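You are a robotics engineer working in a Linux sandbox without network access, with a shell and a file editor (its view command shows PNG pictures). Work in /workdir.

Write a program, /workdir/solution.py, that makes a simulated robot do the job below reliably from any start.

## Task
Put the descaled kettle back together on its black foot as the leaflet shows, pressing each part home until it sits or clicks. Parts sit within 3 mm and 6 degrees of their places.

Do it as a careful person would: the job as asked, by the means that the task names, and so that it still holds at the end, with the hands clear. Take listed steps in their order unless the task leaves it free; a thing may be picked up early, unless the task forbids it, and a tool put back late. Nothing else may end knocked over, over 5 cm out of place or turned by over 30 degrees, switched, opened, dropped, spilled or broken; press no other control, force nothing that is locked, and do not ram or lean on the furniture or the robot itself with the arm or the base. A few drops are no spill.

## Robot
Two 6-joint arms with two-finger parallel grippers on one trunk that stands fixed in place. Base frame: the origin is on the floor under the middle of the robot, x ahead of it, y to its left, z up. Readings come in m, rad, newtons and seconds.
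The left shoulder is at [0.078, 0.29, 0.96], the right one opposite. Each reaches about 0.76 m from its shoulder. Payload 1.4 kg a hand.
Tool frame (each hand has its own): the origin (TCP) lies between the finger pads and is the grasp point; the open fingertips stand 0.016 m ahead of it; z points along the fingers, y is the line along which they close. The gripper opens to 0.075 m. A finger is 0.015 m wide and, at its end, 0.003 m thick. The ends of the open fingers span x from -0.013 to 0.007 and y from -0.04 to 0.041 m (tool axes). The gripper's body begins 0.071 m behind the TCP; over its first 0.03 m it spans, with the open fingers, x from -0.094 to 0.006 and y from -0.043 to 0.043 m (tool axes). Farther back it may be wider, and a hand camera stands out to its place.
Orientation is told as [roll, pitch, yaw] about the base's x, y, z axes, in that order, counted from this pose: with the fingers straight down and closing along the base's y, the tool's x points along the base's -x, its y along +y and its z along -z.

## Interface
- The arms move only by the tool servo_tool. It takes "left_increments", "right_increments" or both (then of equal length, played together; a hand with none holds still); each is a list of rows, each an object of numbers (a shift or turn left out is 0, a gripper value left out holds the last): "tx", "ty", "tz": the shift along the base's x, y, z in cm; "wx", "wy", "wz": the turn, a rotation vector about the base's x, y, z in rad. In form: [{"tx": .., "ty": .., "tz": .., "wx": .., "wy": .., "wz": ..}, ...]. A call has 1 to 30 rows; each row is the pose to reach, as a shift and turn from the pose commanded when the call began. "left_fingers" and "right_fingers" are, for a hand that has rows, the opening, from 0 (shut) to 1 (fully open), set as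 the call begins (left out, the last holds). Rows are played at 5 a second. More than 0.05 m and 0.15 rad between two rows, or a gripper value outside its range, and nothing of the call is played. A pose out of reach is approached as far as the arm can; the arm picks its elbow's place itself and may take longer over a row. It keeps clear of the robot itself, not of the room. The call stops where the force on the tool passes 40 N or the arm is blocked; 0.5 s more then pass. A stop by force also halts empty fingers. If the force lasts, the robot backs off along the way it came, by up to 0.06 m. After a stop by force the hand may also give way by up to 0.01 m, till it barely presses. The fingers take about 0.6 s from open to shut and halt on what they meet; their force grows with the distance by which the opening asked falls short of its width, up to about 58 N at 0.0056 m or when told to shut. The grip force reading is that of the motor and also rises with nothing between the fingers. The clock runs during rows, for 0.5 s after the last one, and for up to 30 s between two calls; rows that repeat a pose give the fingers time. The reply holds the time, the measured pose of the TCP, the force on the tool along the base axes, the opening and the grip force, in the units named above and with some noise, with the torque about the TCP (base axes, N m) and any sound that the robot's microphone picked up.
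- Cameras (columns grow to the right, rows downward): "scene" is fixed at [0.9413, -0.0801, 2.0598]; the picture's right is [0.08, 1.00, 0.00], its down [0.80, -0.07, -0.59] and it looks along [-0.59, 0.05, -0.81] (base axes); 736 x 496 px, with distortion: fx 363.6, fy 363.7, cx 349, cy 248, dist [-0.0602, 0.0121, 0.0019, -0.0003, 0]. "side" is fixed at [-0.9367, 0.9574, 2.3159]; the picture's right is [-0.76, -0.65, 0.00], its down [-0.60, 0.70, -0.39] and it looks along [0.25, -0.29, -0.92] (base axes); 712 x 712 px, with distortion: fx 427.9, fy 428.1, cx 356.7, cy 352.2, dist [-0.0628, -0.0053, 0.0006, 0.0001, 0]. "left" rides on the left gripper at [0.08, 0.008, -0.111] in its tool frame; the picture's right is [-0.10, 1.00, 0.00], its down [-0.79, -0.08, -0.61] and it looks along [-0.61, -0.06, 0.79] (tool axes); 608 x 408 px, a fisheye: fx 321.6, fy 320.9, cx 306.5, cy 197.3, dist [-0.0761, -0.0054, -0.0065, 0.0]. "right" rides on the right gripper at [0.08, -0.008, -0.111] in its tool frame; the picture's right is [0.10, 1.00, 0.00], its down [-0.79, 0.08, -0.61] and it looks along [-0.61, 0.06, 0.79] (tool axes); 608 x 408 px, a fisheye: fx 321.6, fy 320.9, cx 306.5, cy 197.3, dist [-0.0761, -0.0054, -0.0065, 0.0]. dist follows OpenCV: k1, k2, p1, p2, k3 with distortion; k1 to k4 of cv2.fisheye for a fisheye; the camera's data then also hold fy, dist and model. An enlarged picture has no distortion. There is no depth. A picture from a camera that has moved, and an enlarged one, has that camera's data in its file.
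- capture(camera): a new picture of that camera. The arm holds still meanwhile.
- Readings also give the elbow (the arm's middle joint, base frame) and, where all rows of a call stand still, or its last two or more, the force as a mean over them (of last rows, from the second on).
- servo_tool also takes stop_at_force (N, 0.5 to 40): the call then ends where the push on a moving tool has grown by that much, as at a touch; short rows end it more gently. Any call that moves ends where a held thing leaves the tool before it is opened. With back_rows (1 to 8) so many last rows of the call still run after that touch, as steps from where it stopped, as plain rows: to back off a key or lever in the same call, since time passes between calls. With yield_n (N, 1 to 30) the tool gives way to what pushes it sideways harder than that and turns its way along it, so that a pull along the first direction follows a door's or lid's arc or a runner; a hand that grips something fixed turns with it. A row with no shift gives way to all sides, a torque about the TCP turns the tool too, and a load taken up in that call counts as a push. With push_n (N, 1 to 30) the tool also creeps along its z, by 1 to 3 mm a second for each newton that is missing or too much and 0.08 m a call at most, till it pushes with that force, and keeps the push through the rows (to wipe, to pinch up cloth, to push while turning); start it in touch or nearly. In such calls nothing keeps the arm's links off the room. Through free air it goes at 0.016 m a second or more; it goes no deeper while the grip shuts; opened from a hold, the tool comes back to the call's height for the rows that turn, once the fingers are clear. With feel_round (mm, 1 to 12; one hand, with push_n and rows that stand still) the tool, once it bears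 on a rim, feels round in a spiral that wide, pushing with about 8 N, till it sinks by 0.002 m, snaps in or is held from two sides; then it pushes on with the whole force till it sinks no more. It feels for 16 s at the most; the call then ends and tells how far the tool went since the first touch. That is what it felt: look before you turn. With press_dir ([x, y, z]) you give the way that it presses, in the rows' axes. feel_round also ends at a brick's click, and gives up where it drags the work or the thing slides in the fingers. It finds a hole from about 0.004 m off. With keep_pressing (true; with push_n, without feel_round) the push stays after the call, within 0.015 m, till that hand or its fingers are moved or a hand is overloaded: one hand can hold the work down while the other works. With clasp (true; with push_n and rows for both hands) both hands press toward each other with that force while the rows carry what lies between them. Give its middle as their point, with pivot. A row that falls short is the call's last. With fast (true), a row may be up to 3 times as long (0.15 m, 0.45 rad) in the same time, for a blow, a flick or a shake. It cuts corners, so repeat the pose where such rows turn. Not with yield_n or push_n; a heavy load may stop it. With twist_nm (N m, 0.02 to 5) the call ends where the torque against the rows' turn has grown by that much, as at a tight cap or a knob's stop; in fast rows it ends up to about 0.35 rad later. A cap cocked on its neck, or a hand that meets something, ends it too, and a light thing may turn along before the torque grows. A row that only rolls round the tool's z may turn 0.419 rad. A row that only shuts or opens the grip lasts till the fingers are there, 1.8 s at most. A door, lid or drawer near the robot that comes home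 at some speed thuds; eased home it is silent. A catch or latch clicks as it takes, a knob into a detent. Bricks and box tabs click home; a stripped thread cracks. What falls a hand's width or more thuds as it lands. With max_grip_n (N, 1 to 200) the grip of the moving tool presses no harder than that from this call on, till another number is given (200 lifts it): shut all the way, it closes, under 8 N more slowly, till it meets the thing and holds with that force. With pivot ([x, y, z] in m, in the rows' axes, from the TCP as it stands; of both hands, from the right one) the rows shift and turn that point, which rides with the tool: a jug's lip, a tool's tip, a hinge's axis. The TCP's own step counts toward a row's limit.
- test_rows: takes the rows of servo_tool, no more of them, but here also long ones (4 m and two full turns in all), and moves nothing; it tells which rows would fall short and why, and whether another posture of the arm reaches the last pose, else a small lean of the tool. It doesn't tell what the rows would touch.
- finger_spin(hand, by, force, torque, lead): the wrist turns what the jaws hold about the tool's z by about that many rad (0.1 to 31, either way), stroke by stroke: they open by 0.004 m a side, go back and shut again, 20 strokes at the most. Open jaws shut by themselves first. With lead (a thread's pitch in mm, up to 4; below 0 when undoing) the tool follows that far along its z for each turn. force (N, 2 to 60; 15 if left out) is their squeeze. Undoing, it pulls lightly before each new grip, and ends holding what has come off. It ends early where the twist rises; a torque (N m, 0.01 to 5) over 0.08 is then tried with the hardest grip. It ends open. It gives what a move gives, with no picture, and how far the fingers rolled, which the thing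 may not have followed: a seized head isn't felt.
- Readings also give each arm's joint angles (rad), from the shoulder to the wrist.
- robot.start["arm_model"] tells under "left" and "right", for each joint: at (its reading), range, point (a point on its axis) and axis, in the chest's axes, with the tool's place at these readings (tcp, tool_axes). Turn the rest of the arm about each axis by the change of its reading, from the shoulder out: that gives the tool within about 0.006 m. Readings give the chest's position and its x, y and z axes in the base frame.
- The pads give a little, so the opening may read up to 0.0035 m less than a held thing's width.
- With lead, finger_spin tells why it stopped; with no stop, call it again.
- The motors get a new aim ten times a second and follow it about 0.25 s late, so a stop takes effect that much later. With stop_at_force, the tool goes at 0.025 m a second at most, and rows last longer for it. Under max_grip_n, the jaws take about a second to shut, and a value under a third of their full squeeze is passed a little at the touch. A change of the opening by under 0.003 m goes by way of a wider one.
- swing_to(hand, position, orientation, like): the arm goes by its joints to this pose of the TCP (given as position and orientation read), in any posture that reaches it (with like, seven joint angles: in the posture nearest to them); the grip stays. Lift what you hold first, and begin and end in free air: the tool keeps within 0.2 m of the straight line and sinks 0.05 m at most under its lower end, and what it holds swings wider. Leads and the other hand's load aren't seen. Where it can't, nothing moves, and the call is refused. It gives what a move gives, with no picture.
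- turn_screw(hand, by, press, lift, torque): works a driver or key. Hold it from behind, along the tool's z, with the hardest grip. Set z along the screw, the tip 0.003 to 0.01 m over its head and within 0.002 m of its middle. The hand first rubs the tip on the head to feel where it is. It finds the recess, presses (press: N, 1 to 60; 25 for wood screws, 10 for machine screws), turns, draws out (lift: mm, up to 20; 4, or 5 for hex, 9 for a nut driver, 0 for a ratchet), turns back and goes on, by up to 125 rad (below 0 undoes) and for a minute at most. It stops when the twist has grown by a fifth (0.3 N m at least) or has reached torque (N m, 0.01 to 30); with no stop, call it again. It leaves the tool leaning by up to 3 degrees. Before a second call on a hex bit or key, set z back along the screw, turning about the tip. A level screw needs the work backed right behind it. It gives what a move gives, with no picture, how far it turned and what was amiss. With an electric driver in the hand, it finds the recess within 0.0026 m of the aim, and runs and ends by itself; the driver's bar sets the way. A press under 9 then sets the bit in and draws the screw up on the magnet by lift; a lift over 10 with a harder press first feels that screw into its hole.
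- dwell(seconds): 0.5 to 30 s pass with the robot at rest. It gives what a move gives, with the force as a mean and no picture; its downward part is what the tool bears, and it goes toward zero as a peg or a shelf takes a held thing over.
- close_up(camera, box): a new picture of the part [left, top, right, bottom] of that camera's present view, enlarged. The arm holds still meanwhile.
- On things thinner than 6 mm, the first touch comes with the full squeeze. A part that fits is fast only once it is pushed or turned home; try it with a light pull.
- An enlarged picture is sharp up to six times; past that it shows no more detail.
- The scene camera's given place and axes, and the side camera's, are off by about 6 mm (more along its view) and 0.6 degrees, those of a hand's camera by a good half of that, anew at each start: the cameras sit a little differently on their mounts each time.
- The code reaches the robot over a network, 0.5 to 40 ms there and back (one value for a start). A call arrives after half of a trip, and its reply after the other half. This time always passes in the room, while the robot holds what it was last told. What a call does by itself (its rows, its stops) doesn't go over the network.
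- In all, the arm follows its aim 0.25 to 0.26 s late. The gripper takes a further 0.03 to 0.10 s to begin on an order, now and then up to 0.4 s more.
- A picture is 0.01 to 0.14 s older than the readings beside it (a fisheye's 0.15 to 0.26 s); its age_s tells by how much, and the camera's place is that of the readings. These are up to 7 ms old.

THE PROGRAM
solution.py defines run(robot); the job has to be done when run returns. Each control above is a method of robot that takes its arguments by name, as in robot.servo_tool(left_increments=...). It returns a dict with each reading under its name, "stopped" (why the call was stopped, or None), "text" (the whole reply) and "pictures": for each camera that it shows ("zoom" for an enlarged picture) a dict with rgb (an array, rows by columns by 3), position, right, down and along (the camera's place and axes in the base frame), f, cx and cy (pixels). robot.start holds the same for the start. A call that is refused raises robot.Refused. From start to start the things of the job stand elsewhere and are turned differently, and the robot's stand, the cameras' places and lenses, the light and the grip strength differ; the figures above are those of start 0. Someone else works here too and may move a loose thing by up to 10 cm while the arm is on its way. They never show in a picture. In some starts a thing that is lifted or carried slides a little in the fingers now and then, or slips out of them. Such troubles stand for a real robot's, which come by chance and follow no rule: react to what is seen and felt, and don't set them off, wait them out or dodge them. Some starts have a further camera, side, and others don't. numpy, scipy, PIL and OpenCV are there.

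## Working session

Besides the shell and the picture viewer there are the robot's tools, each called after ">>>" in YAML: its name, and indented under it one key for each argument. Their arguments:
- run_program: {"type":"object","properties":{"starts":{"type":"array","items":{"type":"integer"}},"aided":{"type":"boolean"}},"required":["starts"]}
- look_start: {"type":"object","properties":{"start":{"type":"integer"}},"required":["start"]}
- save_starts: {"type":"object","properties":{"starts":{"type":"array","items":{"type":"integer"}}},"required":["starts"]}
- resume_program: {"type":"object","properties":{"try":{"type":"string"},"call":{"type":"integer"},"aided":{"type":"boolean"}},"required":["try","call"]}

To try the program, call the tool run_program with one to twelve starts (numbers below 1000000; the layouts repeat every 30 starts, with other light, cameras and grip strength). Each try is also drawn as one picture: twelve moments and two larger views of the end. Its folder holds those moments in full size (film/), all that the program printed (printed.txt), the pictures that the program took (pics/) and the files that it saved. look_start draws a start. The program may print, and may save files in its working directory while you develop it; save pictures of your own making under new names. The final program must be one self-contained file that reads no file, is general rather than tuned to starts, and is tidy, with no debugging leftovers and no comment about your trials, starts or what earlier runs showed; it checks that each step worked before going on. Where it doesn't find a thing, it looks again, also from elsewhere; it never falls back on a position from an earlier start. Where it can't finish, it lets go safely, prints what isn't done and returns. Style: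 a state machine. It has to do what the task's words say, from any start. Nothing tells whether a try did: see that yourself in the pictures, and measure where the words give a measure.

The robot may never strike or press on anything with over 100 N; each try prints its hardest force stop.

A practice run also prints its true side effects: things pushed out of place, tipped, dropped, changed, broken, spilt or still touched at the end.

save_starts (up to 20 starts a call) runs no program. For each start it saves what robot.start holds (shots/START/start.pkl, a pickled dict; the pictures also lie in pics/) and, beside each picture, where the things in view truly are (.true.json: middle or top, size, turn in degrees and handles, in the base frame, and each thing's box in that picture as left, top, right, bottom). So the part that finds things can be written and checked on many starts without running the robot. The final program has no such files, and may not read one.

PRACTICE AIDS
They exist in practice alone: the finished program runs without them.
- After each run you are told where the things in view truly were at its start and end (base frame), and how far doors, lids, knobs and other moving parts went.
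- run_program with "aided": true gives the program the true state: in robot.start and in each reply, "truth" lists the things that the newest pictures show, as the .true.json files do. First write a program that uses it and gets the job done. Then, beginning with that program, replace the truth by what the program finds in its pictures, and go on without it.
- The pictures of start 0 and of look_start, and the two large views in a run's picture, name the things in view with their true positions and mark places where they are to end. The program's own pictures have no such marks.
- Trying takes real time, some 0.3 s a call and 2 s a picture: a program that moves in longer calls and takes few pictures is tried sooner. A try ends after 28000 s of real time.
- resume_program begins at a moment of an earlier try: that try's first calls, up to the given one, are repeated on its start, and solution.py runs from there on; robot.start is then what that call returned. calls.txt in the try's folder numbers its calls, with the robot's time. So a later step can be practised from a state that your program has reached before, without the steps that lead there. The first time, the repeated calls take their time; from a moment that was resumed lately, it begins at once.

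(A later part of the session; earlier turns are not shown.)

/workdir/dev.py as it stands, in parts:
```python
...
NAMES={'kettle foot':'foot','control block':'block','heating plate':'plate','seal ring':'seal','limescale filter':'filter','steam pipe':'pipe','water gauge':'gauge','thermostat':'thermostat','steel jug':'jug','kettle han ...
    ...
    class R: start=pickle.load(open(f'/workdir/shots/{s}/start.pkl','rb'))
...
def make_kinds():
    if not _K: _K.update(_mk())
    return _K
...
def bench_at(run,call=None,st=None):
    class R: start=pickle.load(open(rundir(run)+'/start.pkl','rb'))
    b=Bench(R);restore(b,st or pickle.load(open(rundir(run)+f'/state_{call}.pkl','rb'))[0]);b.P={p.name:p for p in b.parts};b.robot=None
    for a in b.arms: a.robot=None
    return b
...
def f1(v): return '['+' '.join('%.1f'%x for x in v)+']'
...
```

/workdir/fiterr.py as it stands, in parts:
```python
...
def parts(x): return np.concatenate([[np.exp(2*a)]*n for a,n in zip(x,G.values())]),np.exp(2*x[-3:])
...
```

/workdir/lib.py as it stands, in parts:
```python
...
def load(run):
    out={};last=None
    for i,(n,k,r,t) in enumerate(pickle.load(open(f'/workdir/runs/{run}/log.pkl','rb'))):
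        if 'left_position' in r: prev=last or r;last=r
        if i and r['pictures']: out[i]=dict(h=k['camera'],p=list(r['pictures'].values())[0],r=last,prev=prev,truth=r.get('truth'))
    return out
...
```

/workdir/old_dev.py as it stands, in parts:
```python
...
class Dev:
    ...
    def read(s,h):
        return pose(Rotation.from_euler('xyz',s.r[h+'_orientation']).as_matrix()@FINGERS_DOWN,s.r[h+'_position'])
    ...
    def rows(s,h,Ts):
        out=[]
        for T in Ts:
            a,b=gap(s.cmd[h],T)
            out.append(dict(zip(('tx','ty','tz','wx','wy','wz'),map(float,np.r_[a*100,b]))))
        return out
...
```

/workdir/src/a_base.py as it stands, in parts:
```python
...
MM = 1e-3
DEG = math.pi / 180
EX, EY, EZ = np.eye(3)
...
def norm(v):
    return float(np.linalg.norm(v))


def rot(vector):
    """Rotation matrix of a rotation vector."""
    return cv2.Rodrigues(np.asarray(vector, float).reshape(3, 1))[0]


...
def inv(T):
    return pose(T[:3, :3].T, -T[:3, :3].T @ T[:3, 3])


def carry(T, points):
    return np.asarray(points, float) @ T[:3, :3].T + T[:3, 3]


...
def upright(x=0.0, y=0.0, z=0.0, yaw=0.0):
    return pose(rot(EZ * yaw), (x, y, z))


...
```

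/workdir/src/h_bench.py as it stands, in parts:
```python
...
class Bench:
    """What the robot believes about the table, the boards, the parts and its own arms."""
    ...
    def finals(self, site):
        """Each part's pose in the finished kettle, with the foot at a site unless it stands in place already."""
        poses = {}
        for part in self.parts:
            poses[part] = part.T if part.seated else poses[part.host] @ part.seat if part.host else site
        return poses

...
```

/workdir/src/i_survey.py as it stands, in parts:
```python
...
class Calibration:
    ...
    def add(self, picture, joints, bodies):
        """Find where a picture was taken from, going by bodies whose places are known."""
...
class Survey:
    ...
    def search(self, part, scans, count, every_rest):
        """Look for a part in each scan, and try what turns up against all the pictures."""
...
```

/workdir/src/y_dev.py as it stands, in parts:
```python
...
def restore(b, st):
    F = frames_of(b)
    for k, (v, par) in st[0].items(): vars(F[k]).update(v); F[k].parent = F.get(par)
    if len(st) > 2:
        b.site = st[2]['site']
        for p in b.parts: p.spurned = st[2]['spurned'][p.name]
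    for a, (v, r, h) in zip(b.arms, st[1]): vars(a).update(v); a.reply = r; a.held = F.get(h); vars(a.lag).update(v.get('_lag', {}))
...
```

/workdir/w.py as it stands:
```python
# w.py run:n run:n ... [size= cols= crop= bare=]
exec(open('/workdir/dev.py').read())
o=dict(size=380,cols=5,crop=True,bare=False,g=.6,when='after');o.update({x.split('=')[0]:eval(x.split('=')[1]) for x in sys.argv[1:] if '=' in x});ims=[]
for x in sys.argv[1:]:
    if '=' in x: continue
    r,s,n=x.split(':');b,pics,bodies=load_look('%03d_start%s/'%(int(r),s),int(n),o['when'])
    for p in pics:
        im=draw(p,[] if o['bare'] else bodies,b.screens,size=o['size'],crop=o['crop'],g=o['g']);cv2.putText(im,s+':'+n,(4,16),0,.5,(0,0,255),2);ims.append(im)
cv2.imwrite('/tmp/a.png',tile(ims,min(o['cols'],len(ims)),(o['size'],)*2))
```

```bash
cd /workdir && cat > /tmp/h.py <<'E'
exec(open('/workdir/dev.py').read())
import re
for r in (23,24):
  for d in sorted(glob.glob('/workdir/runs/%03d_start*'%int(r))):
    L=open(d+'/log.txt').read().split('\n');cur=None;b=None;rows=[];last=None
    def get(n):
        global b
        D=pickle.load(open(d+'/look_%04d.pkl'%n,'rb'))
        if b is None: b=bench_at(d.split('/')[-1],st=D['after'])
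        else: restore(b,D['after'])
        p=b.P['handle'];M=inv(p.goal)@p.T;u=np.array([-24,0,90])*MM
        return np.r_[M[:3,3],(carry(M,u)-u)[:2]]/MM,p.entered
    for i,l in enumerate(L):
        m=re.match(r'== (\w+) (.*?)  call',l)
        if m: cur=m[2];st=m[1]
        if 'MISS' in l: last=int(re.search(r'look (\d+)',l)[1])
        if cur=='handle' and l.startswith('  bear 0') and st=='PUT_IN':
            nx=[x for x in L[i+1:i+3] if 'MISS' in x and 'held' in x]
            if not nx: continue
            n=int(re.search(r'look (\d+)',nx[0])[1]);rows.append((n,get(last)[0],*get(n),l.split()[3]))
    if rows:
        e=[x for x in rows if x[3]];ref=e[-1][2]*(1,1,0,1,1) if e else np.zeros(5)
        print(d[-10:],'ref',f1(ref))
        for n,h,x,en,F in rows: print('  ',n,'hover',f1(h-ref),'land',f1(x-ref),F,'IN'*en)
E
python3 /tmp/h.py
```

```text
023_start0 ref [-1.1 0.5 0.0 -1.0 0.4]Traceback (most recent call last):
  File "/tmp/h.py", line 24, in <module>
    for n,h,x,en,F in rows: print('  ',n,'hover',f1(h-ref),'land',f1(x-ref),F,'IN'*en)
                                                                              ~~~~^~~
TypeError: can't multiply sequence by non-int of type 'numpy.bool'
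```

```bash
cd /workdir && sed -i "s/'IN'\*en/'IN'*bool(en)/" /tmp/h.py && python3 /tmp/h.py | sed -e 's/-0\.0/0/g' -e 's/\([ []\)0\./\1./g' -e 's/-0\./-./g' -e 's/hover //' -e 's/land //'
```

```text
023_start0 ref [-1.1 .5 .0 -1.0 .4]
   604 [.7 -.9 14.3 .6 -.9] [1.1 -.4 9.9 .8 -.3] 2.3 
   618 [.6 -.6 14.8 1.0 -.3] [1.0 -.6 10.0 1.2 -.1] 3.7 
   628 [1.3 -.6 14.4 1.4 .0] [1.5 -.7 10.1 1.1 0] 2.9 
   641 [1.3 -1.7 14.5 .9 -1.4] [4.2 -2.4 11.1 2.9 -1.5] 1.9 
   656 [.0 .8 13.9 .1 .7] [.5 -.2 9.8 .4 .6] 1.8 
   667 [.1 -.3 13.9 -.1 .3] [.0 .0 4.6 .0 .0] 1.7 IN
023_start2 ref [-1.4 -.3 .0 -1.5 -.2]
   678 [1.2 0 13.9 1.4 .0] [1.9 -.4 10.3 2.0 .1] 2.7 
   701 [1.6 .6 13.3 1.7 .9] [3.5 -.1 10.9 2.5 .8] 2.5 
   713 [.5 .6 14.3 .7 .9] [1.6 .0 10.0 1.5 .7] 1.4 
   724 [.4 .2 14.2 .9 .5] [1.8 -.1 10.0 1.3 .2] 2.8 
   733 [.5 1.6 14.1 .2 1.7] [1.7 1.1 10.1 1.4 1.5] 2.8 
   747 [-.6 .1 14.5 -.3 .1] [.0 .0 4.7 .0 .0] 1.6 IN
023_start3 ref [-.1 .4 .0 -.1 .6]
   712 [.5 -.3 12.7 .8 .2] [1.4 -.5 10.2 1.3 .4] 3.1 
   734 [-.5 .1 14.1 -.4 -.3] [1.4 -.6 10.3 .2 .3] 3.5 
   748 [-1.4 .2 14.5 -1.3 .3] [.0 .0 5.1 .0 .0] 1.9 IN
023_start4 ref [.6 .8 .0 -.1 .6]
   700 [-.4 -1.0 14.3 .5 -.4] [.3 -1.2 10.2 1.1 -.2] 3.4 
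   719 [-1.0 -.3 13.3 .3 -.3] [1.5 -1.2 11.0 1.3 -.3] .8 
   737 [-2.2 -.4 15.6 -1.3 -.3] [2.5 -.8 10.9 1.4 -.2] 3.2 
   747 [-1.8 -1.0 14.0 -1.0 -.7] [-1.1 -.9 9.9 -.3 -.6] 2.7 
   759 [-1.1 .0 14.1 -.6 -.2] [3.0 -.1 11.3 1.5 .8] 1.2 
   769 [-2.5 -.9 15.1 -1.8 -.7] [-.2 -1.1 10.2 -.2 -.5] 2.5 
   783 [-1.3 -.2 13.9 -1.0 -.2] [.0 .0 6.9 .0 .0] .7 IN
023_start5 ref [-1.0 .7 .0 -1.4 .7]
   572 [.8 -1.2 15.4 1.3 -1.0] [-.6 -.8 9.4 .4 -.4] 2.1 
   581 [1.4 -.7 14.8 2.1 -.7] [.2 -1.3 10.0 .9 -.6] 3.4 
   598 [1.9 -.4 13.9 2.4 -.5] [1.1 -1.3 9.9 .7 -.3] 2.0 
   610 [2.8 -1.0 14.1 3.4 -1.0] [4.7 -1.0 10.7 3.8 -.9] 2.0 
   622 [.3 .4 16.1 .4 .7] [-.1 -.5 9.5 .5 .2] 3.0 
   631 [.5 -.7 15.9 .4 -.4] [-.3 -.6 9.1 .2 -.6] 2.7 
   654 [1.6 -.1 13.9 2.0 -.6] [1.7 -1.4 10.5 2.3 -.4] 2.8 
   668 [.5 .6 15.1 1.1 .7] [.2 -.4 9.8 .7 .4] 2.7 
   690 [.8 -.9 14.0 .9 -1.0] [4.3 -1.8 11.1 2.8 -.1] 2.7 
   715 [-.1 -.1 15.3 .2 .1] [-.2 -.4 9.4 .4 -.1] 3.1 
   725 [.5 -.4 14.7 .4 -.2] [3.6 -.5 10.7 3.1 -.5] 2.7 
   735 [.2 -.9 14.9 .2 -.4] [.2 -.8 9.6 .5 -.6] 3.0 
   750 [.1 .2 14.3 .8 .3] [.8 -.3 9.8 .7 .2] 3.0 
   762 [.0 -1.3 14.6 .9 -1.3] [1.0 -1.0 10.0 .7 -.8] 2.5 
   779 [.9 -.3 13.1 1.0 -.4] [3.4 -1.2 10.9 2.7 -.5] 1.9 
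   790 [-1.0 0 13.8 -.9 .2] [.0 .0 7.3 .0 .0] 1.4 IN
023_start6 ref [-.5 .1 .0 -1.2 .5]
   919 [.6 0 15.2 1.2 -.4] [1.3 -.3 10.0 .9 .1] 2.5 
   941 [.1 .3 13.8 1.4 -.3] [.0 .0 7.0 .0 .0] 1.4 IN
023_start7 ref [-2.7 .3 .0 -2.0 .9]
   794 [2.2 -.2 15.1 1.9 -.5] [2.4 -.9 11.2 1.4 -1.0] 2.6 
   809 [2.4 .2 15.3 2.1 -.1] [1.7 .9 10.6 1.1 .3] 2.6 
   822 [2.7 -.6 14.1 2.4 -1.2] [2.3 -1.1 11.2 1.2 -1.1] 3.4 
   846 [3.7 -1.1 13.6 3.0 -1.8] [4.5 -1.3 11.0 3.1 -1.2] 2.2 
   862 [3.2 1.1 14.9 2.9 .4] [2.3 -.9 10.7 2.0 .4] 2.3 
   874 [2.2 0 13.6 1.2 -.7] [.0 .0 1.9 .0 .0] 1.6 IN
023_start9 ref [-1.8 .8 .0 -1.7 .7]
   535 [1.5 -.5 13.7 1.6 -.2] [1.5 -.9 9.7 1.7 -.2] 3.6 
   554 [1.5 -.6 14.7 1.2 -.3] [1.8 -1.0 9.6 1.4 -.2] 2.1 
   567 [2.4 -.6 14.8 2.4 -.5] [5.4 -.8 10.9 3.4 -.3] 2.3 
   583 [1.1 -1.0 15.8 1.1 -.4] [1.7 -1.3 9.9 1.6 -.7] 3.7 
   597 [1.0 .5 15.0 1.0 .6] [2.7 -1.4 10.6 2.5 .2] 2.7 
   613 [.3 -.7 14.6 .3 -.6] [.9 -1.0 9.3 .8 -.5] 2.3 
   623 [1.5 -.6 14.6 1.3 -.4] [3.5 -.6 10.7 3.1 -.4] 2.7 
   632 [-.5 -.3 14.9 -.6 0] [.0 .0 6.0 .0 .0] 2.1 IN
024_start0 ref [-1.3 .1 .0 -1.7 .0]
   220 [1.1 0 15.1 1.5 .4] [2.6 -.8 10.6 2.9 .2] 3.2 
   230 [.7 .3 13.0 1.5 .6] [2.7 -1.0 10.8 2.4 .7] 1.6 
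   243 [-.3 .9 15.2 .2 1.1] [.9 .2 9.8 1.0 .7] 2.0 
   255 [.6 -.3 15.5 1.2 -.2] [1.4 -.6 10.0 1.0 -.2] 2.6 
   296 [.7 1.3 15.6 1.4 .7] [1.7 .5 10.3 1.2 .8] 2.3 
   314 [-1.0 .3 13.8 -.5 .2] [.0 .0 6.8 .0 .0] .7 IN
024_start2 ref [-1.0 -.3 .0 -.9 -.2]
   277 [1.2 .7 15.3 1.4 1.0] [.8 -.6 10.9 .9 .5] 4.3 
   295 [1.3 .8 14.7 1.1 1.2] [.0 .0 4.1 .0 .0] 2.3 IN
024_start3 ref [-1.7 .1 .0 -1.7 .2]
   206 [1.9 -.1 14.2 2.1 -.4] [1.8 -.7 9.7 .6 .3] 1.9 
   220 [1.8 -.3 15.8 1.4 -.2] [2.1 -1.0 10.2 1.5 -.3] 3.1 
   242 [1.6 .7 14.6 1.2 .8] [3.8 .8 10.9 2.3 .8] 2.7 
   270 [.7 -.8 14.9 .4 -.9] [1.6 -.8 10.0 1.1 -.7] 2.3 
   286 [.5 1.3 13.8 .9 1.1] [2.2 .4 10.2 1.0 1.0] 4.2 
   300 [.1 .2 17.3 .3 .5] [.8 -.7 9.8 .4 -.6] 3.6 
   309 [1.3 .3 15.7 1.2 .1] [2.1 -.5 10.3 2.4 .0] 1.9 
   323 [.5 .8 14.7 -.2 1.2] [1.6 -.1 9.5 .5 .4] 2.0 
   341 [1.5 -.2 15.2 1.5 -.2] [1.2 -.4 8.9 .2 -.1] 3.5 
   350 [2.1 -.3 15.1 2.5 -.3] [.0 .0 4.6 .0 .0] .7 IN
024_start6 ref [.0 .0 .0 .0 .0]
   325 [.2 -.4 14.1 0 .1] [-.6 -.4 11.0 -.1 1.0] 2.5 
   349 [.2 .4 13.8 .4 .5] [-.2 -.1 10.5 .0 1.4] 5.6 
   374 [.6 .5 13.4 .7 .2] [-.6 -1.8 10.3 -.4 -.6] 4.0 
   393 [1.0 -.1 14.5 .9 .1] [.5 -2.0 11.1 .9 -.5] 3.0 
   405 [.2 2.5 13.9 0 2.3] [-.2 .0 10.6 .2 1.2] 4.4 
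   419 [-.6 .9 13.6 -.5 1.5] [-.6 -.2 10.8 -.6 1.6] 5.5 
   439 [.8 1.6 15.3 .7 1.8] [-.4 -2.2 10.2 .1 -.8] 4.5 
   449 [-1.2 1.3 14.0 -1.2 1.2] [-.9 -.2 10.8 -1.2 1.2] 3.4 
024_start9 ref [-.3 .1 .0 -.7 .0]
   228 [.1 -.2 14.4 .6 -.1] [.0 -1.0 10.1 .9 .1] 2.0 
   244 [-.1 .7 14.8 0 1.0] [1.5 .7 10.3 2.0 .6] 2.7 
   256 [-.5 .1 14.6 -.2 .2] [.0 .0 5.9 .0 .0] 1.4 IN
```

```bash
cd /workdir && cat > /tmp/h2.py <<'E'
exec(open('/workdir/dev.py').read())
K=make_kinds();R={}
for r in (20,21,22,23,24):
  for d in sorted(glob.glob('/workdir/runs/%03d_start*'%int(r))):
    seen=set();one={}
    for f in sorted(glob.glob(d+'/look_*.pkl'))[::3]:
        T=pickle.load(open(f,'rb'))['truth']
        if 'kettle foot' not in T: continue
        F=T['kettle foot'];ys=[T[k]['yaw'] for k in ('kettle foot','steel jug') if k in T and abs(T[k]['yaw']-F['yaw'])<3]
        for k,t in T.items():
            if k not in NAMES: continue
            J=T.get('steel jug')
            if not J or abs(J['centre'][2]-.84)>.0011: continue
            c=np.array(t['centre'])-J['centre']
            key=(k,tuple(t['centre']),tuple(J['centre']),J['yaw'])
            if key in seen or norm(c[:2])>.09 or t['tilt']>1: continue
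            seen.add(key);c=c@rot(EZ*J['yaw']*DEG);c[2]=t['centre'][2]
            one.setdefault(NAMES[k],[]).append(np.r_[c/MM,(t['yaw']-J['yaw']+90)%180-90,np.array(t['size'])/MM])
    for k,v in one.items():
        v=np.array(v);v=v[v[:,2]<v[:,2].min()+1.5];R.setdefault(k,[]).append(v.mean(0))
class Rb: start=pickle.load(open('/workdir/shots/0/start.pkl','rb'))
b=Bench(Rb);P=b.finals(upright(z=.74));mid=lambda p:(lambda s:(s.min(0)+s.max(0))/2)(carry(P[p],p.shape.skin));j=mid(b.parts[6])*(1,1,0)
for p in b.parts:
    v=np.array(R.get(p.kind.name,[np.zeros(7)]));m=(mid(p)-j)/MM;v=v[np.abs(v[:,:3]-m).max(1)<6]
    if len(v): print(p.name.ljust(18),len(v),'truth',f1(v.mean(0)),'sd',f1(v.std(0)[:4]),'model',f1(m),f1(np.ptp(p.shape.skin,axis=0)/MM))
E
python3 /tmp/h2.py
```

```text
Traceback (most recent call last):
  File "/tmp/h2.py", line 7, in <module>
    T=pickle.load(open(f,'rb'))['truth']
      ~~~~~~~~~~~^^^^^^^^^^^^^^
EOFError: Ran out of input
```

```bash
cd /workdir && df -h /workdir | tail -1; find runs -name 'look_*.pkl' -size 0 | head; find runs -name 'look_*.pkl' -size 0 -delete; python3 /tmp/h2.py
```

```text
/dev/vda        252G  6.9G   75G   9% /
runs/021_start5/look_0056.pkl
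runs/021_start1/look_0058.pklTraceback (most recent call last):
  File "/tmp/h2.py", line 7, in <module>
    T=pickle.load(open(f,'rb'))['truth']
      ~~~~~~~~~~~^^^^^^^^^^^^^^
EOFError: Ran out of input
```

```bash
cd /workdir && sed -i "s/        T=pickle.load(open(f,'rb'))\['truth'\]/        try: T=pickle.load(open(f,'rb'))['truth']\n        except Exception: continue/" /tmp/h2.py; python3 /tmp/h2.py
```

```text
foot               26 truth [-2.4 11.1 765.0 0.1 158.0 115.0 50.0] sd [0.3 0.3 0.1 0.4] model [0.8 11.5 765.0] [158.0 115.0 50.0]
control block      11 truth [-23.4 10.8 759.0 -0.4 30.0 78.0 14.0] sd [0.4 0.5 0.0 0.9] model [-20.7 11.5 758.0] [30.0 78.0 14.0]
first thermostat   2 truth [-23.5 24.6 767.0 -16.0 19.0 19.0 18.0] sd [0.7 0.6 0.0 54.0] model [-20.7 25.5 766.0] [19.0 19.0 18.0]
second thermostat  9 truth [-23.4 -3.2 767.0 28.2 19.0 19.0 18.0] sd [0.5 0.6 0.0 54.7] model [-20.7 -2.5 766.0] [19.0 19.0 18.0]
heating plate      11 truth [-23.3 10.8 790.0 14.2 103.0 103.0 26.0] sd [0.4 0.5 0.0 60.9] model [-20.7 11.5 789.5] [103.0 103.0 26.0]
seal ring          10 truth [-23.5 11.2 789.0 0.8 103.0 103.0 18.0] sd [0.3 0.5 0.0 55.7] model [-20.7 11.5 788.5] [103.0 103.0 18.0]
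jug                27 truth [0.0 0.0 840.0 0.0 163.0 138.0 125.0] sd [0.0 0.0 0.3 0.0] model [0.0 0.0 838.5] [162.6 137.0 125.0]
steam pipe         10 truth [14.7 10.9 856.0 -21.3 11.0 11.0 70.0] sd [0.3 0.3 0.1 69.0] model [17.3 11.5 855.0] [10.9 11.0 70.0]
limescale filter   9 truth [-59.0 10.9 864.0 -0.0 20.0 34.0 50.0] sd [0.4 0.6 0.0 0.1] model [-56.7 11.5 863.0] [20.0 34.0 50.0]
water gauge        9 truth [-23.4 -59.0 843.0 -1.6 13.0 13.0 96.0] sd [0.5 0.4 0.0 14.5] model [-20.7 -58.5 842.0] [13.0 13.0 96.0]
handle             12 truth [59.6 11.0 840.9 -0.2 46.0 28.0 119.0] sd [0.3 0.3 0.4 0.7] model [64.3 11.5 839.5] [46.0 28.0 119.0]
switch block       7 truth [61.9 11.0 902.4 0.3 42.0 24.0 21.0] sd [0.3 0.4 0.7 1.5] model [64.9 11.5 900.5] [42.0 24.0 21.0]
rocker cap         3 truth [71.2 11.0 913.7 -0.9 22.0 19.0 17.0] sd [0.2 0.2 0.5 2.3] model [73.9 11.5 912.2] [22.0 19.0 16.5]
pilot lens         2 truth [49.0 11.1 914.0 87.5 12.0 12.0 19.0] sd [0.1 0.3 0.5 1.5] model [51.9 11.5 913.2] [12.0 12.0 18.5]
lid                6 truth [-23.1 10.8 909.8 2.9 119.0 119.0 30.0] sd [0.3 0.2 0.4 62.5] model [-20.7 11.5 908.6] [119.0 119.0 30.0]
knob               4 truth [-23.1 10.9 922.2 -11.5 32.0 32.0 21.0] sd [0.3 0.3 0.6 40.9] model [-20.7 11.5 920.1] [31.6 31.6 21.0]
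```

```bash
cd /workdir && python3 w.py 24:0:217 24:9:262 size=800 cols=2 g=.45
```

```text
(no output)
```

View /tmp/a.png

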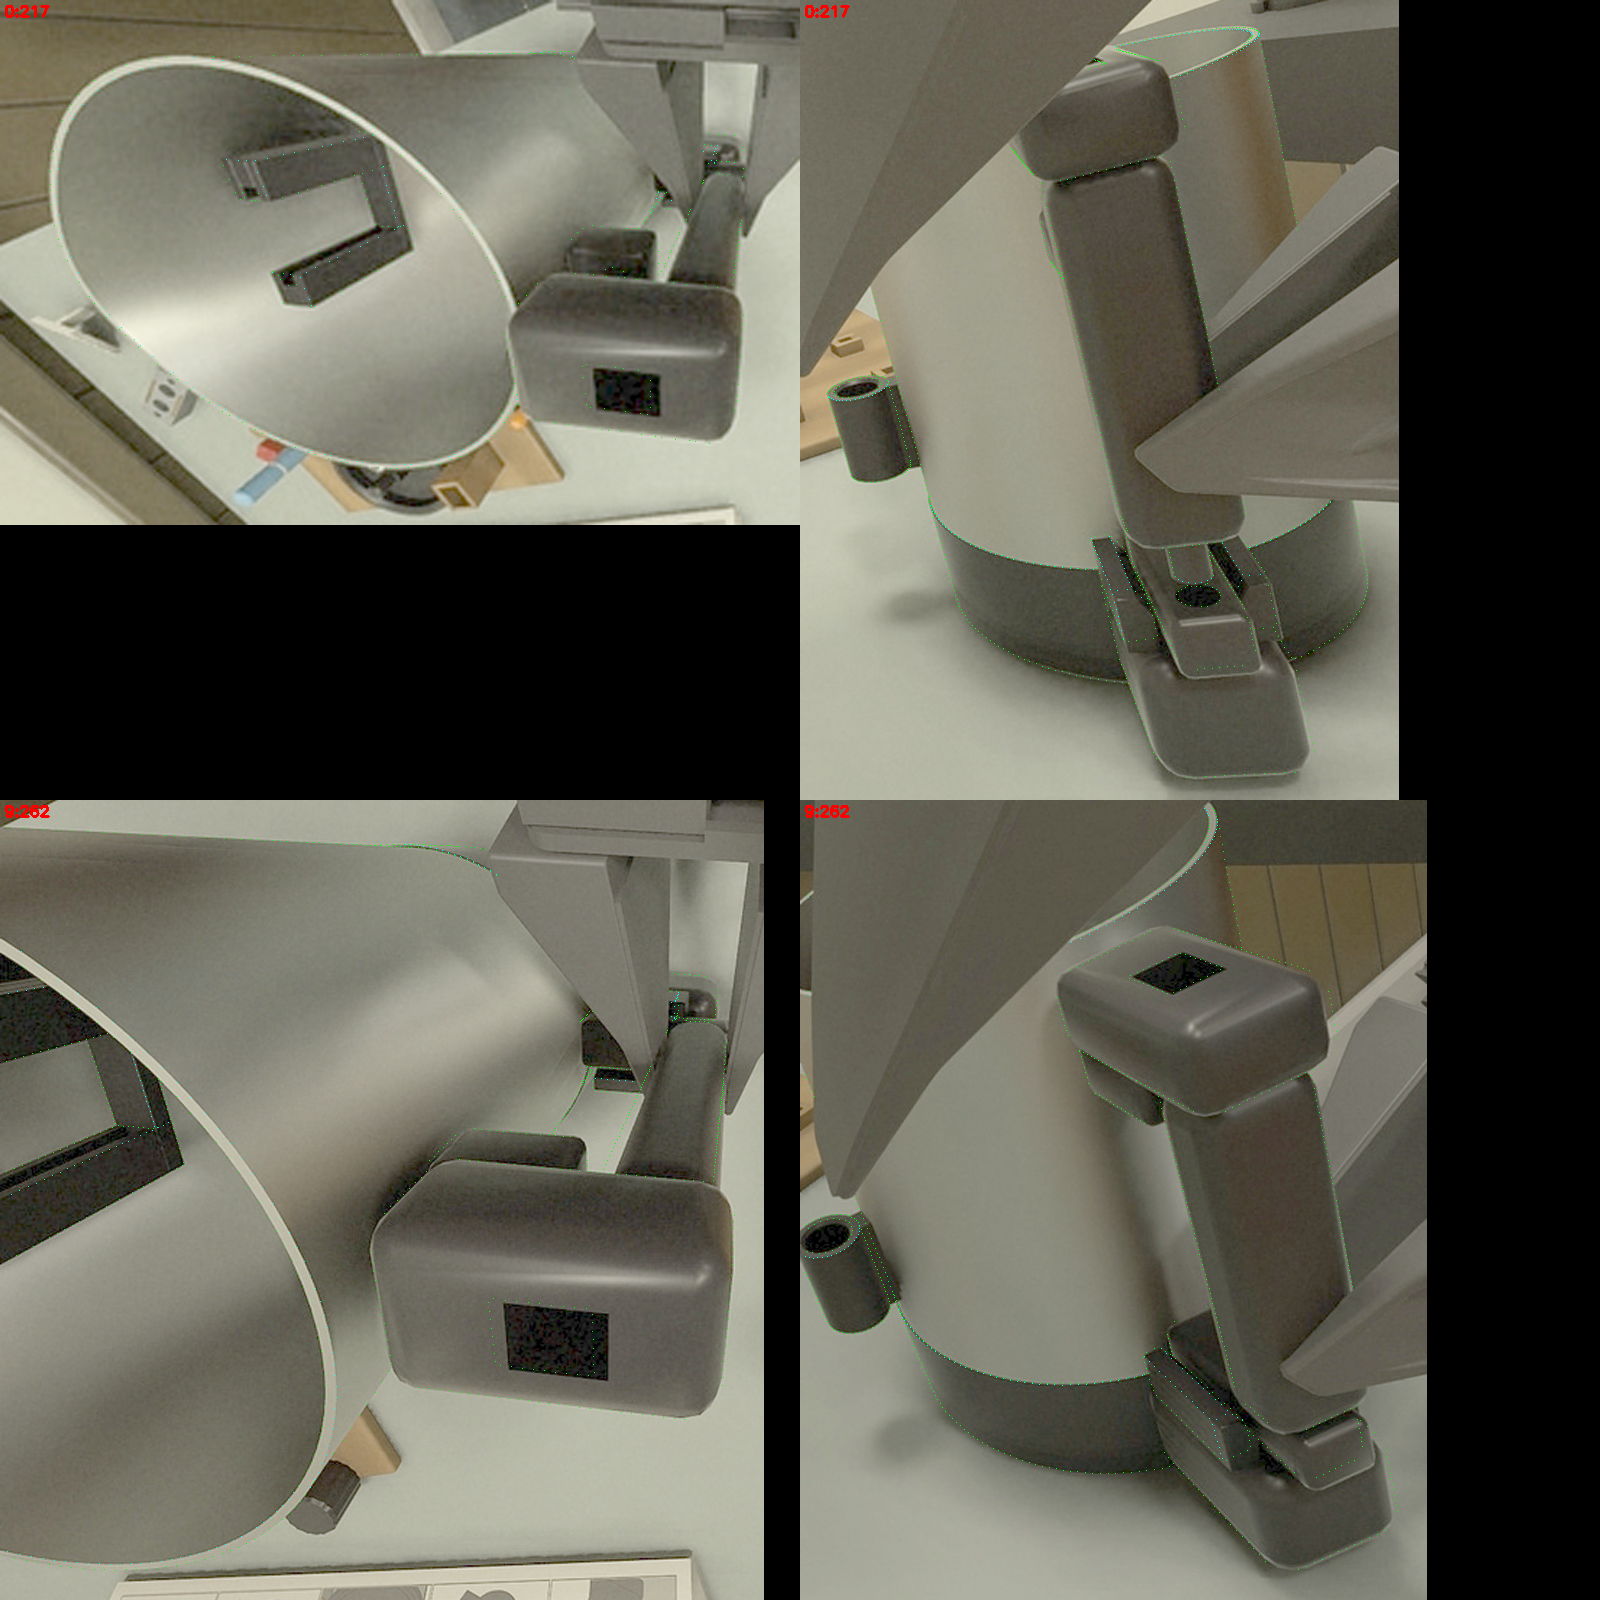

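```bash
cd /workdir && cat src/c_shape.py | sed -n 1,175p; cat src/e_fit.py | sed -n 130,299p
```

```text
# ------------------------------------------------------------------ shapes

def spread(length, step):
    """Evenly spaced shares of a length, none at its ends."""
    count = max(1, round(length / step + 0.013))
    return (np.arange(count) + 0.5) / count


def spokes(angles):
    return np.stack([np.cos(angles), np.sin(angles), np.zeros_like(angles)], -1)


class Shape:
    """A rigid body put together, in millimetres, from turned and convex pieces.

    It knows its edges (for matching with pictures), points on its skin (for colour and
    clearance) and which lines of sight it blocks. An edge sample is a point on a core line,
    a rounding radius about that line, and the wedge of directions that the skin faces there.
    """

    OUTLINE, CREASE, MARK = range(3)

    def __init__(self, step):
        self.step = step
        self.solids, self._edges, self._skin = [], [], []

    def _edge(self, points, tangent, one, other, length, paint, kind=CREASE, radius=0.0):
        facing = unit(np.asarray(one) + other)
        columns = [points * MM, tangent, facing, (facing * one).sum(-1, keepdims=True), np.reshape(radius, (-1, 1)) * MM,
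                   [length * MM / len(points), kind, PAINT_NAMES.index(paint), len(self.solids)]]
        self._edges.append(np.hstack([np.broadcast_to(c, (len(points), np.shape(c)[-1])) for c in columns]))

    def _line(self, a, b, one, other, paint, kind=CREASE, radius=0.0):
        length = norm(b - a)
        self._edge(a + np.outer(spread(length, self.step), b - a), unit(b - a), one, other, length, paint, kind, radius)

    def _cover(self, points, normals, paint):
        tags = np.broadcast_to([PAINT_NAMES.index(paint), len(self.solids)], (len(points), 2))
        self._skin.append(np.hstack([points * MM, np.broadcast_to(normals, points.shape), tags]))

    def _round(self, radius, step):
        return spokes(spread(2 * math.pi * radius, min(step, radius / 3)) * 2 * math.pi)

    def lathe(self, paint, profile, at=(0, 0), smooth=False):
        """A turned piece; its (radius, height) profile runs with the material on its left."""
        profile, centre = np.array(profile, float), np.array([*at, 0.0])
        run = np.diff(profile, axis=0)
        normals = unit(run[:, ::-1] * [1, -1])
        closed = np.allclose(profile[0], profile[-1])
        for i in range(0 if closed else 1, len(run)):
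            r, z = profile[i]
            out = self._round(r, self.step)
            one, other = (out * n[0] + EZ * n[1] for n in (normals[i - 1], normals[i]))
            self._edge(centre + out * r + EZ * z, np.cross(EZ, out), one, other, 2 * math.pi * r, paint,
                       self.OUTLINE if smooth else self.CREASE)
        for start, along, normal in zip(profile, run, normals):
            if normal[0] > 0.9 and not smooth:
                r, z = (start + np.outer(spread(norm(along), self.step), along)).T
                for one, other in ((EX, EY), (EY, -EX), (-EX, -EY), (-EY, EX)):
                    self._edge(centre + np.outer(z, EZ), EZ, one, other, norm(along), paint, self.OUTLINE, r)
            for r, z in start + np.outer(spread(norm(along), 1.5 * self.step), along):
                out = self._round(r, self.step * min(6, max(1.5, 2.2 * self.step / norm(along))))
                self._cover(centre + out * r + EZ * z, out * normal[0] + EZ * normal[1], paint)
        low, high = profile[:, 1].min(), profile[:, 1].max()
        self.solids.append((self._meets_lathe, (centre * MM, profile * MM), (centre + EZ * (low + high) / 2) * MM,
                            math.hypot(profile[:, 0].max(), (high - low) / 2) * MM))
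        return self

    def rod(self, paint, radius, low, high, at=(0, 0), bevels=(0, 0)):
        below = [(radius - bevels[0], low)] * (bevels[0] > 0) + [(radius, low + bevels[0])]
        above = [(radius, high - bevels[1])] + [(radius - bevels[1], high)] * (bevels[1] > 0)
        return self.lathe(paint, [(0, low)] + below + above + [(0, high)], at)

    def hull(self, paint, corners, rounding=0.0):
        """The convex hull of some corners, grown by a rounding radius."""
        corners = np.array(corners, float)
        planes = ConvexHull(corners).equations
        planes = planes[np.unique(np.round(planes[:, :3], 2) + 0.0, axis=0, return_index=True)[1]]
        touching = np.abs(corners @ planes[:, :3].T + planes[:, 3]) < 0.02
        normals = list(planes[:, :3])
        for i, j in itertools.combinations(range(len(planes)), 2):
            ends = corners[touching[:, i] & touching[:, j]]
            if len(ends) == 2:
                one, other = planes[i, :3], planes[j, :3]
                self._line(*ends, one, other, paint, self.OUTLINE if rounding or one @ other > 0.9 else self.CREASE, rounding)
                ridge = ends[0] + np.outer(spread(norm(ends[1] - ends[0]), 1.5 * self.step), ends[1] - ends[0])
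                self._cover(ridge + unit(one + other) * rounding, unit(one + other), paint)
                normals += [unit(one + other)] * (rounding > 0)
        for plane, touch in zip(planes, touching.T):
            face = corners[touch]
            u = unit(face[1] - face[0])
            axes = np.array([u, np.cross(plane[:3], u)])
            flat = (face - face[0]) @ axes.T
            ticks = [low + spread(size, 1.5 * self.step) * size for low, size in zip(flat.min(0), np.ptp(flat, axis=0))]
            grid = face[0] + np.stack(np.meshgrid(*ticks), -1).reshape(-1, 2) @ axes
            grid = grid[(grid @ planes[:, :3].T + planes[:, 3]).max(1) < 0.02]
            self._cover(grid + plane[:3] * rounding, plane[:3], paint)
        normals, middle = np.array(normals), corners.mean(0)
        self.solids.append((self._meets_hull, (normals, ((corners @ normals.T).max(0) + rounding) * MM), middle * MM,
                            (np.linalg.norm(corners - middle, axis=1).max() + rounding) * MM))
        return self

    def box(self, paint, x, y, z, rounding=0.0):
        spans = [(min(span) + rounding, max(span) - rounding) for span in (x, y, z)]
        return self.hull(paint, list(itertools.product(*spans)), rounding)

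    def mark(self, paint, corners, normal):
        """A convex patch of another colour, or a hole, on a flat face."""
        corners, normal = np.array(corners, float), np.asarray(normal, float)
        if np.cross(corners[1] - corners[0], corners[2] - corners[1]) @ normal < 0:
            corners = corners[::-1]
        skin = np.vstack(self._skin)
        inside = np.abs((skin[:, :3] / MM - corners[0]) @ normal) < 0.8
        for a, b in zip(corners, np.roll(corners, -1, 0)):
            self._line(a, b, normal, normal, paint, self.MARK)
            self._edges[-1][:, -1] = -1
            inside &= (skin[:, :3] / MM - a) @ np.cross(normal, b - a) > 0
        skin[inside, 6] = PAINT_NAMES.index(paint)
        self._skin = [skin]
        return self

    def bore(self, radius, centre, normal=EZ):
        return self.mark("hole", centre + spokes(np.arange(24) * math.pi / 12) * radius / math.cos(math.pi / 24), normal)

    def patch(self, paint, x, y, z):
        return self.mark(paint, [(x[0], y[0], z), (x[1], y[0], z), (x[1], y[1], z), (x[0], y[1], z)], EZ)

    def keep_edges(self, test):
        """Drop the edges so far for which a test of their place (mm) and direction fails."""
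        edges = np.vstack(self._edges)
        self._edges = [edges[test(edges[:, :3] / MM, edges[:, 3:6])]]
        return self

    def finish(self, warp=None):
        edges, skin = np.vstack(self._edges), np.vstack(self._skin)
        if warp:
            edges[:, 3:6] = unit(warp(edges[:, :3] + edges[:, 3:6] * 1e-5) - warp(edges[:, :3]))
            edges[:, :3], skin[:, :3] = warp(edges[:, :3]), warp(skin[:, :3])
        self.core, self.tangent, self.facing = edges[:, :3], edges[:, 3:6], edges[:, 6:9]
        self.wedge, self.rounding, self.length = edges[:, 9:12].T
        self.kind, self.paint, self.owner = edges[:, 12:].T.astype(int)
        self.rank = np.arange(len(edges)) * 0.6180339887 % 1
        self.skin, self.normal = skin[:, :3], skin[:, 3:6]
        self.skin_paint, self.skin_owner = skin[:, 6:].T.astype(int)
        self.skin_rank = np.arange(len(skin)) * 0.6180339887 % 1
        self.middle = (self.skin.min(0) + self.skin.max(0)) / 2
        self.radius = np.linalg.norm(self.skin - self.middle, axis=1).max()
        return self

    @staticmethod
    def _meets_hull(data, eye, rays, reach):
        normals, offsets = data
        rate = rays @ normals.T
        at = (offsets - normals @ eye) / np.where(np.abs(rate) < 1e-12, 1e-12, rate)
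        enter, leave = np.where(rate < 0, at, 0).max(1), np.where(rate < 0, np.inf, at).min(1)
        return (enter < leave) & (enter < reach)

    @staticmethod
    def _meets_lathe(data, eye, rays, reach):
        centre, profile = data
        eye = eye - centre
        (r0, z0), (r1, z1) = profile[:-1].T, profile[1:].T
        flat = np.abs(z1 - z0) < 1e-6
        aa, ab, bb = (rays[:, :2] ** 2).sum(1)[:, None], (rays[:, :2] @ eye[:2])[:, None], eye[:2] @ eye[:2]
        rise, reach = rays[:, 2:] + 1e-12, reach[:, None]
        at = (z0[flat] - eye[2]) / rise
        square = (aa * at + 2 * ab) * at + bb
        hit = ((at > 0) & (at < reach) & ((square - r0[flat] ** 2) * (square - r1[flat] ** 2) < 0)).any(1)
        r0, z0, r1, z1 = r0[~flat], z0[~flat], r1[~flat], z1[~flat]
        slope = (r1 - r0) / (z1 - z0)
        base, grow = r0 + slope * (eye[2] - z0), slope * rise
        a, b, c = aa - grow ** 2 + 1e-15, ab - base * grow, bb - base ** 2
        square = b * b - a * c
        if border.any():
            pixels = picture.pixels(points)
            crowded = math.hypot(max(1.2 * self.reach, 4), spacing * self.scale / 2)
            keep &= border | (cKDTree(pixels[border]).query(pixels)[0] > crowded)
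        self.index, points, outward, self.outline = index[keep], points[keep], outward[keep], outline[keep]
        self.count = len(self.index)
        if not self.count:
            return
        self.origin = picture.pixels(points)
        along = (picture.pixels(points + shape.tangent[self.index] @ T[:3, :3].T * 1e-5) - self.origin) / 1e-5
        self.share = np.minimum(np.linalg.norm(along, axis=1) * np.maximum(shape.length[self.index], spacing), 12)
        along = unit(along)
        self.normal = along[:, ::-1] * [1, -1]
        self.normal *= np.sign(((picture.pixels(points + outward * 1e-5) - self.origin) * self.normal).sum(1, keepdims=True))
        half = math.ceil(self.reach / stride) + 3
        steps = np.arange(-half, half + 1) * stride
        grid = (self.origin[:, None, None] + steps[:, None, None] * self.normal[:, None, None]
                + np.array([-1.5, 0, 1.5])[:, None] * stride * along[:, None, None])
        self._choose(picture.sample(grid, level).mean(2), steps, stride)

    def _choose(self, profile, steps, stride):
        shape = self.body.shape
        change = profile[:, 2:] - profile[:, :-2]
        change = np.sqrt((change ** 2).mean(2) + 2 * change.var(2))
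        before, peak, after = change[:, 1:-3], change[:, 2:-2], change[:, 3:-1]
        floor = 2.0 + 0.06 * profile[:, 3:-3].mean(2)
        quality = np.where((peak >= before) & (peak > after), peak ** 2 / (peak ** 2 + floor ** 2), 0)
        plain, like = (likeness(profile / self.picture.white, shape.paint[self.index, None], shade) for shade in (0, self.picture.shade))
        inner, outer = np.maximum(like[:, :-6], like[:, 1:-5]), np.maximum(like[:, 6:], like[:, 5:-1])
        border = (self.outline | (shape.kind[self.index] == Shape.MARK))[:, None]
        quality *= np.where(border, (0.1 + 0.9 * inner) * (1 - 0.4 * plain[:, 6:]), 0.1 + 0.5 * np.minimum(inner, outer))
        brighter = (profile[:, 5:-1] - profile[:, 1:-5]).sum(2) > 0
        quality *= np.where((shape.paint[self.index, None] == PAINT_NAMES.index("hole")) & ~brighter, 0.2, 1)
        strength = quality * np.sqrt(peak / (peak + 6 * floor))
        best = np.argsort(-strength, axis=1)[:, :self.CHOICES]
        exact = steps[3:-3] + stride * 0.5 * (before - after) / np.minimum(before - 2 * peak + after, -1e-6)
        self.found, self.quality, self.strength = (np.take_along_axis(a, best, 1) for a in (exact, quality, strength))

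    @property
    def grain(self):
        """How closely, in pixels, model and picture can be expected to agree."""
        return math.hypot(0.5, 0.15 * MM * self.scale)

    def misses(self):
        T = self.body.T
        points = carry(T, self.body.shape.contour(carry(inv(T), self.picture.eye), self.index)[0])
        probes = points[:, None] + np.vstack([np.zeros(3), np.eye(3) * 1e-6])
        across = ((self.picture.pixels(probes) - self.origin[:, None]) * self.normal[:, None]).sum(2)
        return points, (across[:, 1:] - across[:, :1]) / 1e-6, across[:, :1] - self.found

    def pulls(self, slack):
        """Points, gradients, residuals and weights, with the choices weighed at a share of the reach."""
        points, gradient, misses = self.misses()
        width = max(1.3 * self.grain, slack * self.reach)
        belief = self.strength * np.exp(-0.5 * np.minimum((misses / width) ** 2, 60))
        total = belief.sum(1)
        weight = total / (total + 0.25) * self.share / 25 / max(self.grain, 0.3 * width) ** 2
        return points, gradient, (belief * misses).sum(1) / (total + 1e-30), weight

    def support(self):
        """Length of the visible edges, in pixels, and how much of it the picture bears out."""
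        if not self.count:
            return 0.0, 0.0
        agree = (self.quality * np.exp(-0.5 * np.minimum((self.misses()[2] / (1.6 * self.grain)) ** 2, 60))).max(1)
        border = self.outline | (self.body.shape.kind[self.index] == Shape.MARK)
        weight = self.share * np.where(border, 1, 0.4)
        return float(weight.sum()), float(weight @ np.minimum(agree / np.where(border, 0.7, 0.45), 1))


def levers(frame, points, gradient):
    """How the residuals change with a small shift and turn of a frame that carries the points."""
    T = frame.T
    return np.hstack([gradient @ T[:3, :3], np.cross(points - T[:3, 3], gradient) @ T[:3, :3]])


def fit(pictures, bodies, screens, free, reaches, priors=None, spacing=5, covariance=None, means=0.0):
    """Move the free frames until the bodies' edges agree with the pictures.

    The reaches (mm) tell, round by round, how far from each edge to look. Returns the last
    round's matches and the covariance of the free frames.
    """
    priors = priors or [frame.local for frame in free]
    slots = {id(frame): np.arange(6 * i, 6 * i + 6) for i, frame in enumerate(free)}
    certainty = np.linalg.inv(linalg.block_diag(*[frame.covariance for frame in free]) if covariance is None else covariance)
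    matches, information = [], certainty
    for reach in reaches:
        matches = [Match(picture, body, screens, reach * MM, spacing) for picture in pictures for body in bodies
                   if picture.faces(body)]
        matches = [match for match in matches if match.count]
        for slack in (0.6, 0.4, 0.25, 0.15):
            information = certainty.copy()
            pull = certainty @ (np.concatenate([offset(prior, frame.local) for prior, frame in zip(priors, free)]) - means)
            for match in matches:
                points, gradient, residual, weight = match.pulls(slack)
                seen, seeing = match.body.line(), match.picture.frame.line()
                movers = [(1 if frame in seen else -1, frame) for frame in free if (frame in seen) != (frame in seeing)]
                if movers:
                    J = np.hstack([sign * levers(frame, points, gradient) for sign, frame in movers])
                    rows = np.concatenate([slots[id(frame)] for _, frame in movers])
                    information[np.ix_(rows, rows)] += (J.T * weight) @ J
                    pull[rows] += J.T @ (weight * residual)
            step = -np.linalg.solve(information, pull)
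            for frame in free:
                frame.local = nudged(frame.local, step[slots[id(frame)]])
    return matches, np.linalg.inv(information)


def score(matches, body=None):
    """The share of a body's visible edges that the pictures bear out."""
    sums = np.sum([(1e-9, 0)] + [m.support() for m in matches if body is None or m.body is body], axis=0)
    return sums[1] / sums[0]


class EdgeMap:
    """How strongly a picture shows edges of each direction, for sliding outlines across it."""

    BINS = 8

    def __init__(self, picture, level):
        self.picture, self.stride = picture, 2 ** level
        image = picture.levels[level].astype(np.float32)
        grey = image.mean(2, keepdims=True)
        image = grey + 1.7 * (image - grey)
        dx, dy = (cv2.Sobel(image, cv2.CV_32F, *order) / 4 for order in ((1, 0), (0, 1)))
        xx, yy, xy = (dx * dx).mean(2), (dy * dy).mean(2), (dx * dy).mean(2)
        strength = (xx + yy) / (xx + yy + (3 + 0.1 * grey[..., 0]) ** 2)
        angle = np.arctan2(2 * xy, xx - yy)
        self.maps = np.stack([cv2.GaussianBlur(strength * (np.maximum(np.cos(angle - 2 * math.pi * b / self.BINS), 0) ** 2 - 0.15),
                                               (0, 0), 0.7) for b in range(self.BINS)]).astype(np.float32)
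        self.maps[:, [0, -1]] = self.maps[:, :, [0, -1]] = 0

    def _directions(self, points, tangents, weights):
        pixels = self.picture.pixels(points)
        along = self.picture.pixels(points + tangents * 1e-5) - pixels
        weights = weights * np.linalg.norm(along, axis=1)
        bins = np.round(np.arctan2(along[:, 0], -along[:, 1]) / math.pi * self.BINS).astype(int) % self.BINS
        return pixels, bins, (weights / (weights.sum() + 1e-15)).astype(np.float32)

    def agreement(self, points, tangents, weights, shifts):
        """How well edge points agree after each of some shifts in space."""
        _, bins, weights = self._directions(points, tangents, weights)
        cells = np.round(self.picture.pixels(points + shifts[:, None]) / self.stride)
        columns, rows = np.moveaxis(np.clip(cells, 0, np.array(self.maps.shape[:0:-1]) - 1).astype(int), -1, 0)
        return self.maps[bins, rows, columns] @ weights

    def slide(self, points, tangents, weights, reach):
        """The shift in pixels, within the reach, at which edge points agree best, and how well."""
        pixels, bins, weights = self._directions(points, tangents, weights)
        steps = np.arange(-math.ceil(reach / self.stride), math.ceil(reach / self.stride) + 1)
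        _, height, width = self.maps.shape
        columns, rows = (np.clip(np.round(pixels[:, k, None] / self.stride).astype(int) + steps, 0, size - 1)
                         for k, size in enumerate((width, height)))
        cells = ((bins[:, None] * height + rows) * width)[:, :, None] + columns[:, None]
        total = np.tensordot(weights, self.maps.ravel().take(cells), 1)
        row, column = np.unravel_index(total.argmax(), total.shape)
        return np.array([steps[column], steps[row]]) * self.stride, float(total[row, column])


def outline_of(picture, bodies, screens, spacing):
    """Visible edge points of some bodies, about so many pixels apart, with tangents and weights."""
    rows = []
    for body in bodies:
        T, shape = body.T, body.shape
        index, points, _, outline = shape.edges_from(carry(inv(T), picture.eye), spacing / picture.scale(body.middle))
        points = carry(T, points)
        weights = np.where(outline | (shape.kind[index] == Shape.MARK), 1, 0.3)
        row = np.column_stack([points, shape.tangent[index] @ T[:3, :3].T, weights])
        rows.append(row if screens is None else row[picture.open_to(points, [s for s in screens if s is not body])])
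    rows = np.vstack(rows)
    return rows[:, :3], rows[:, 3:6], rows[:, 6]
```

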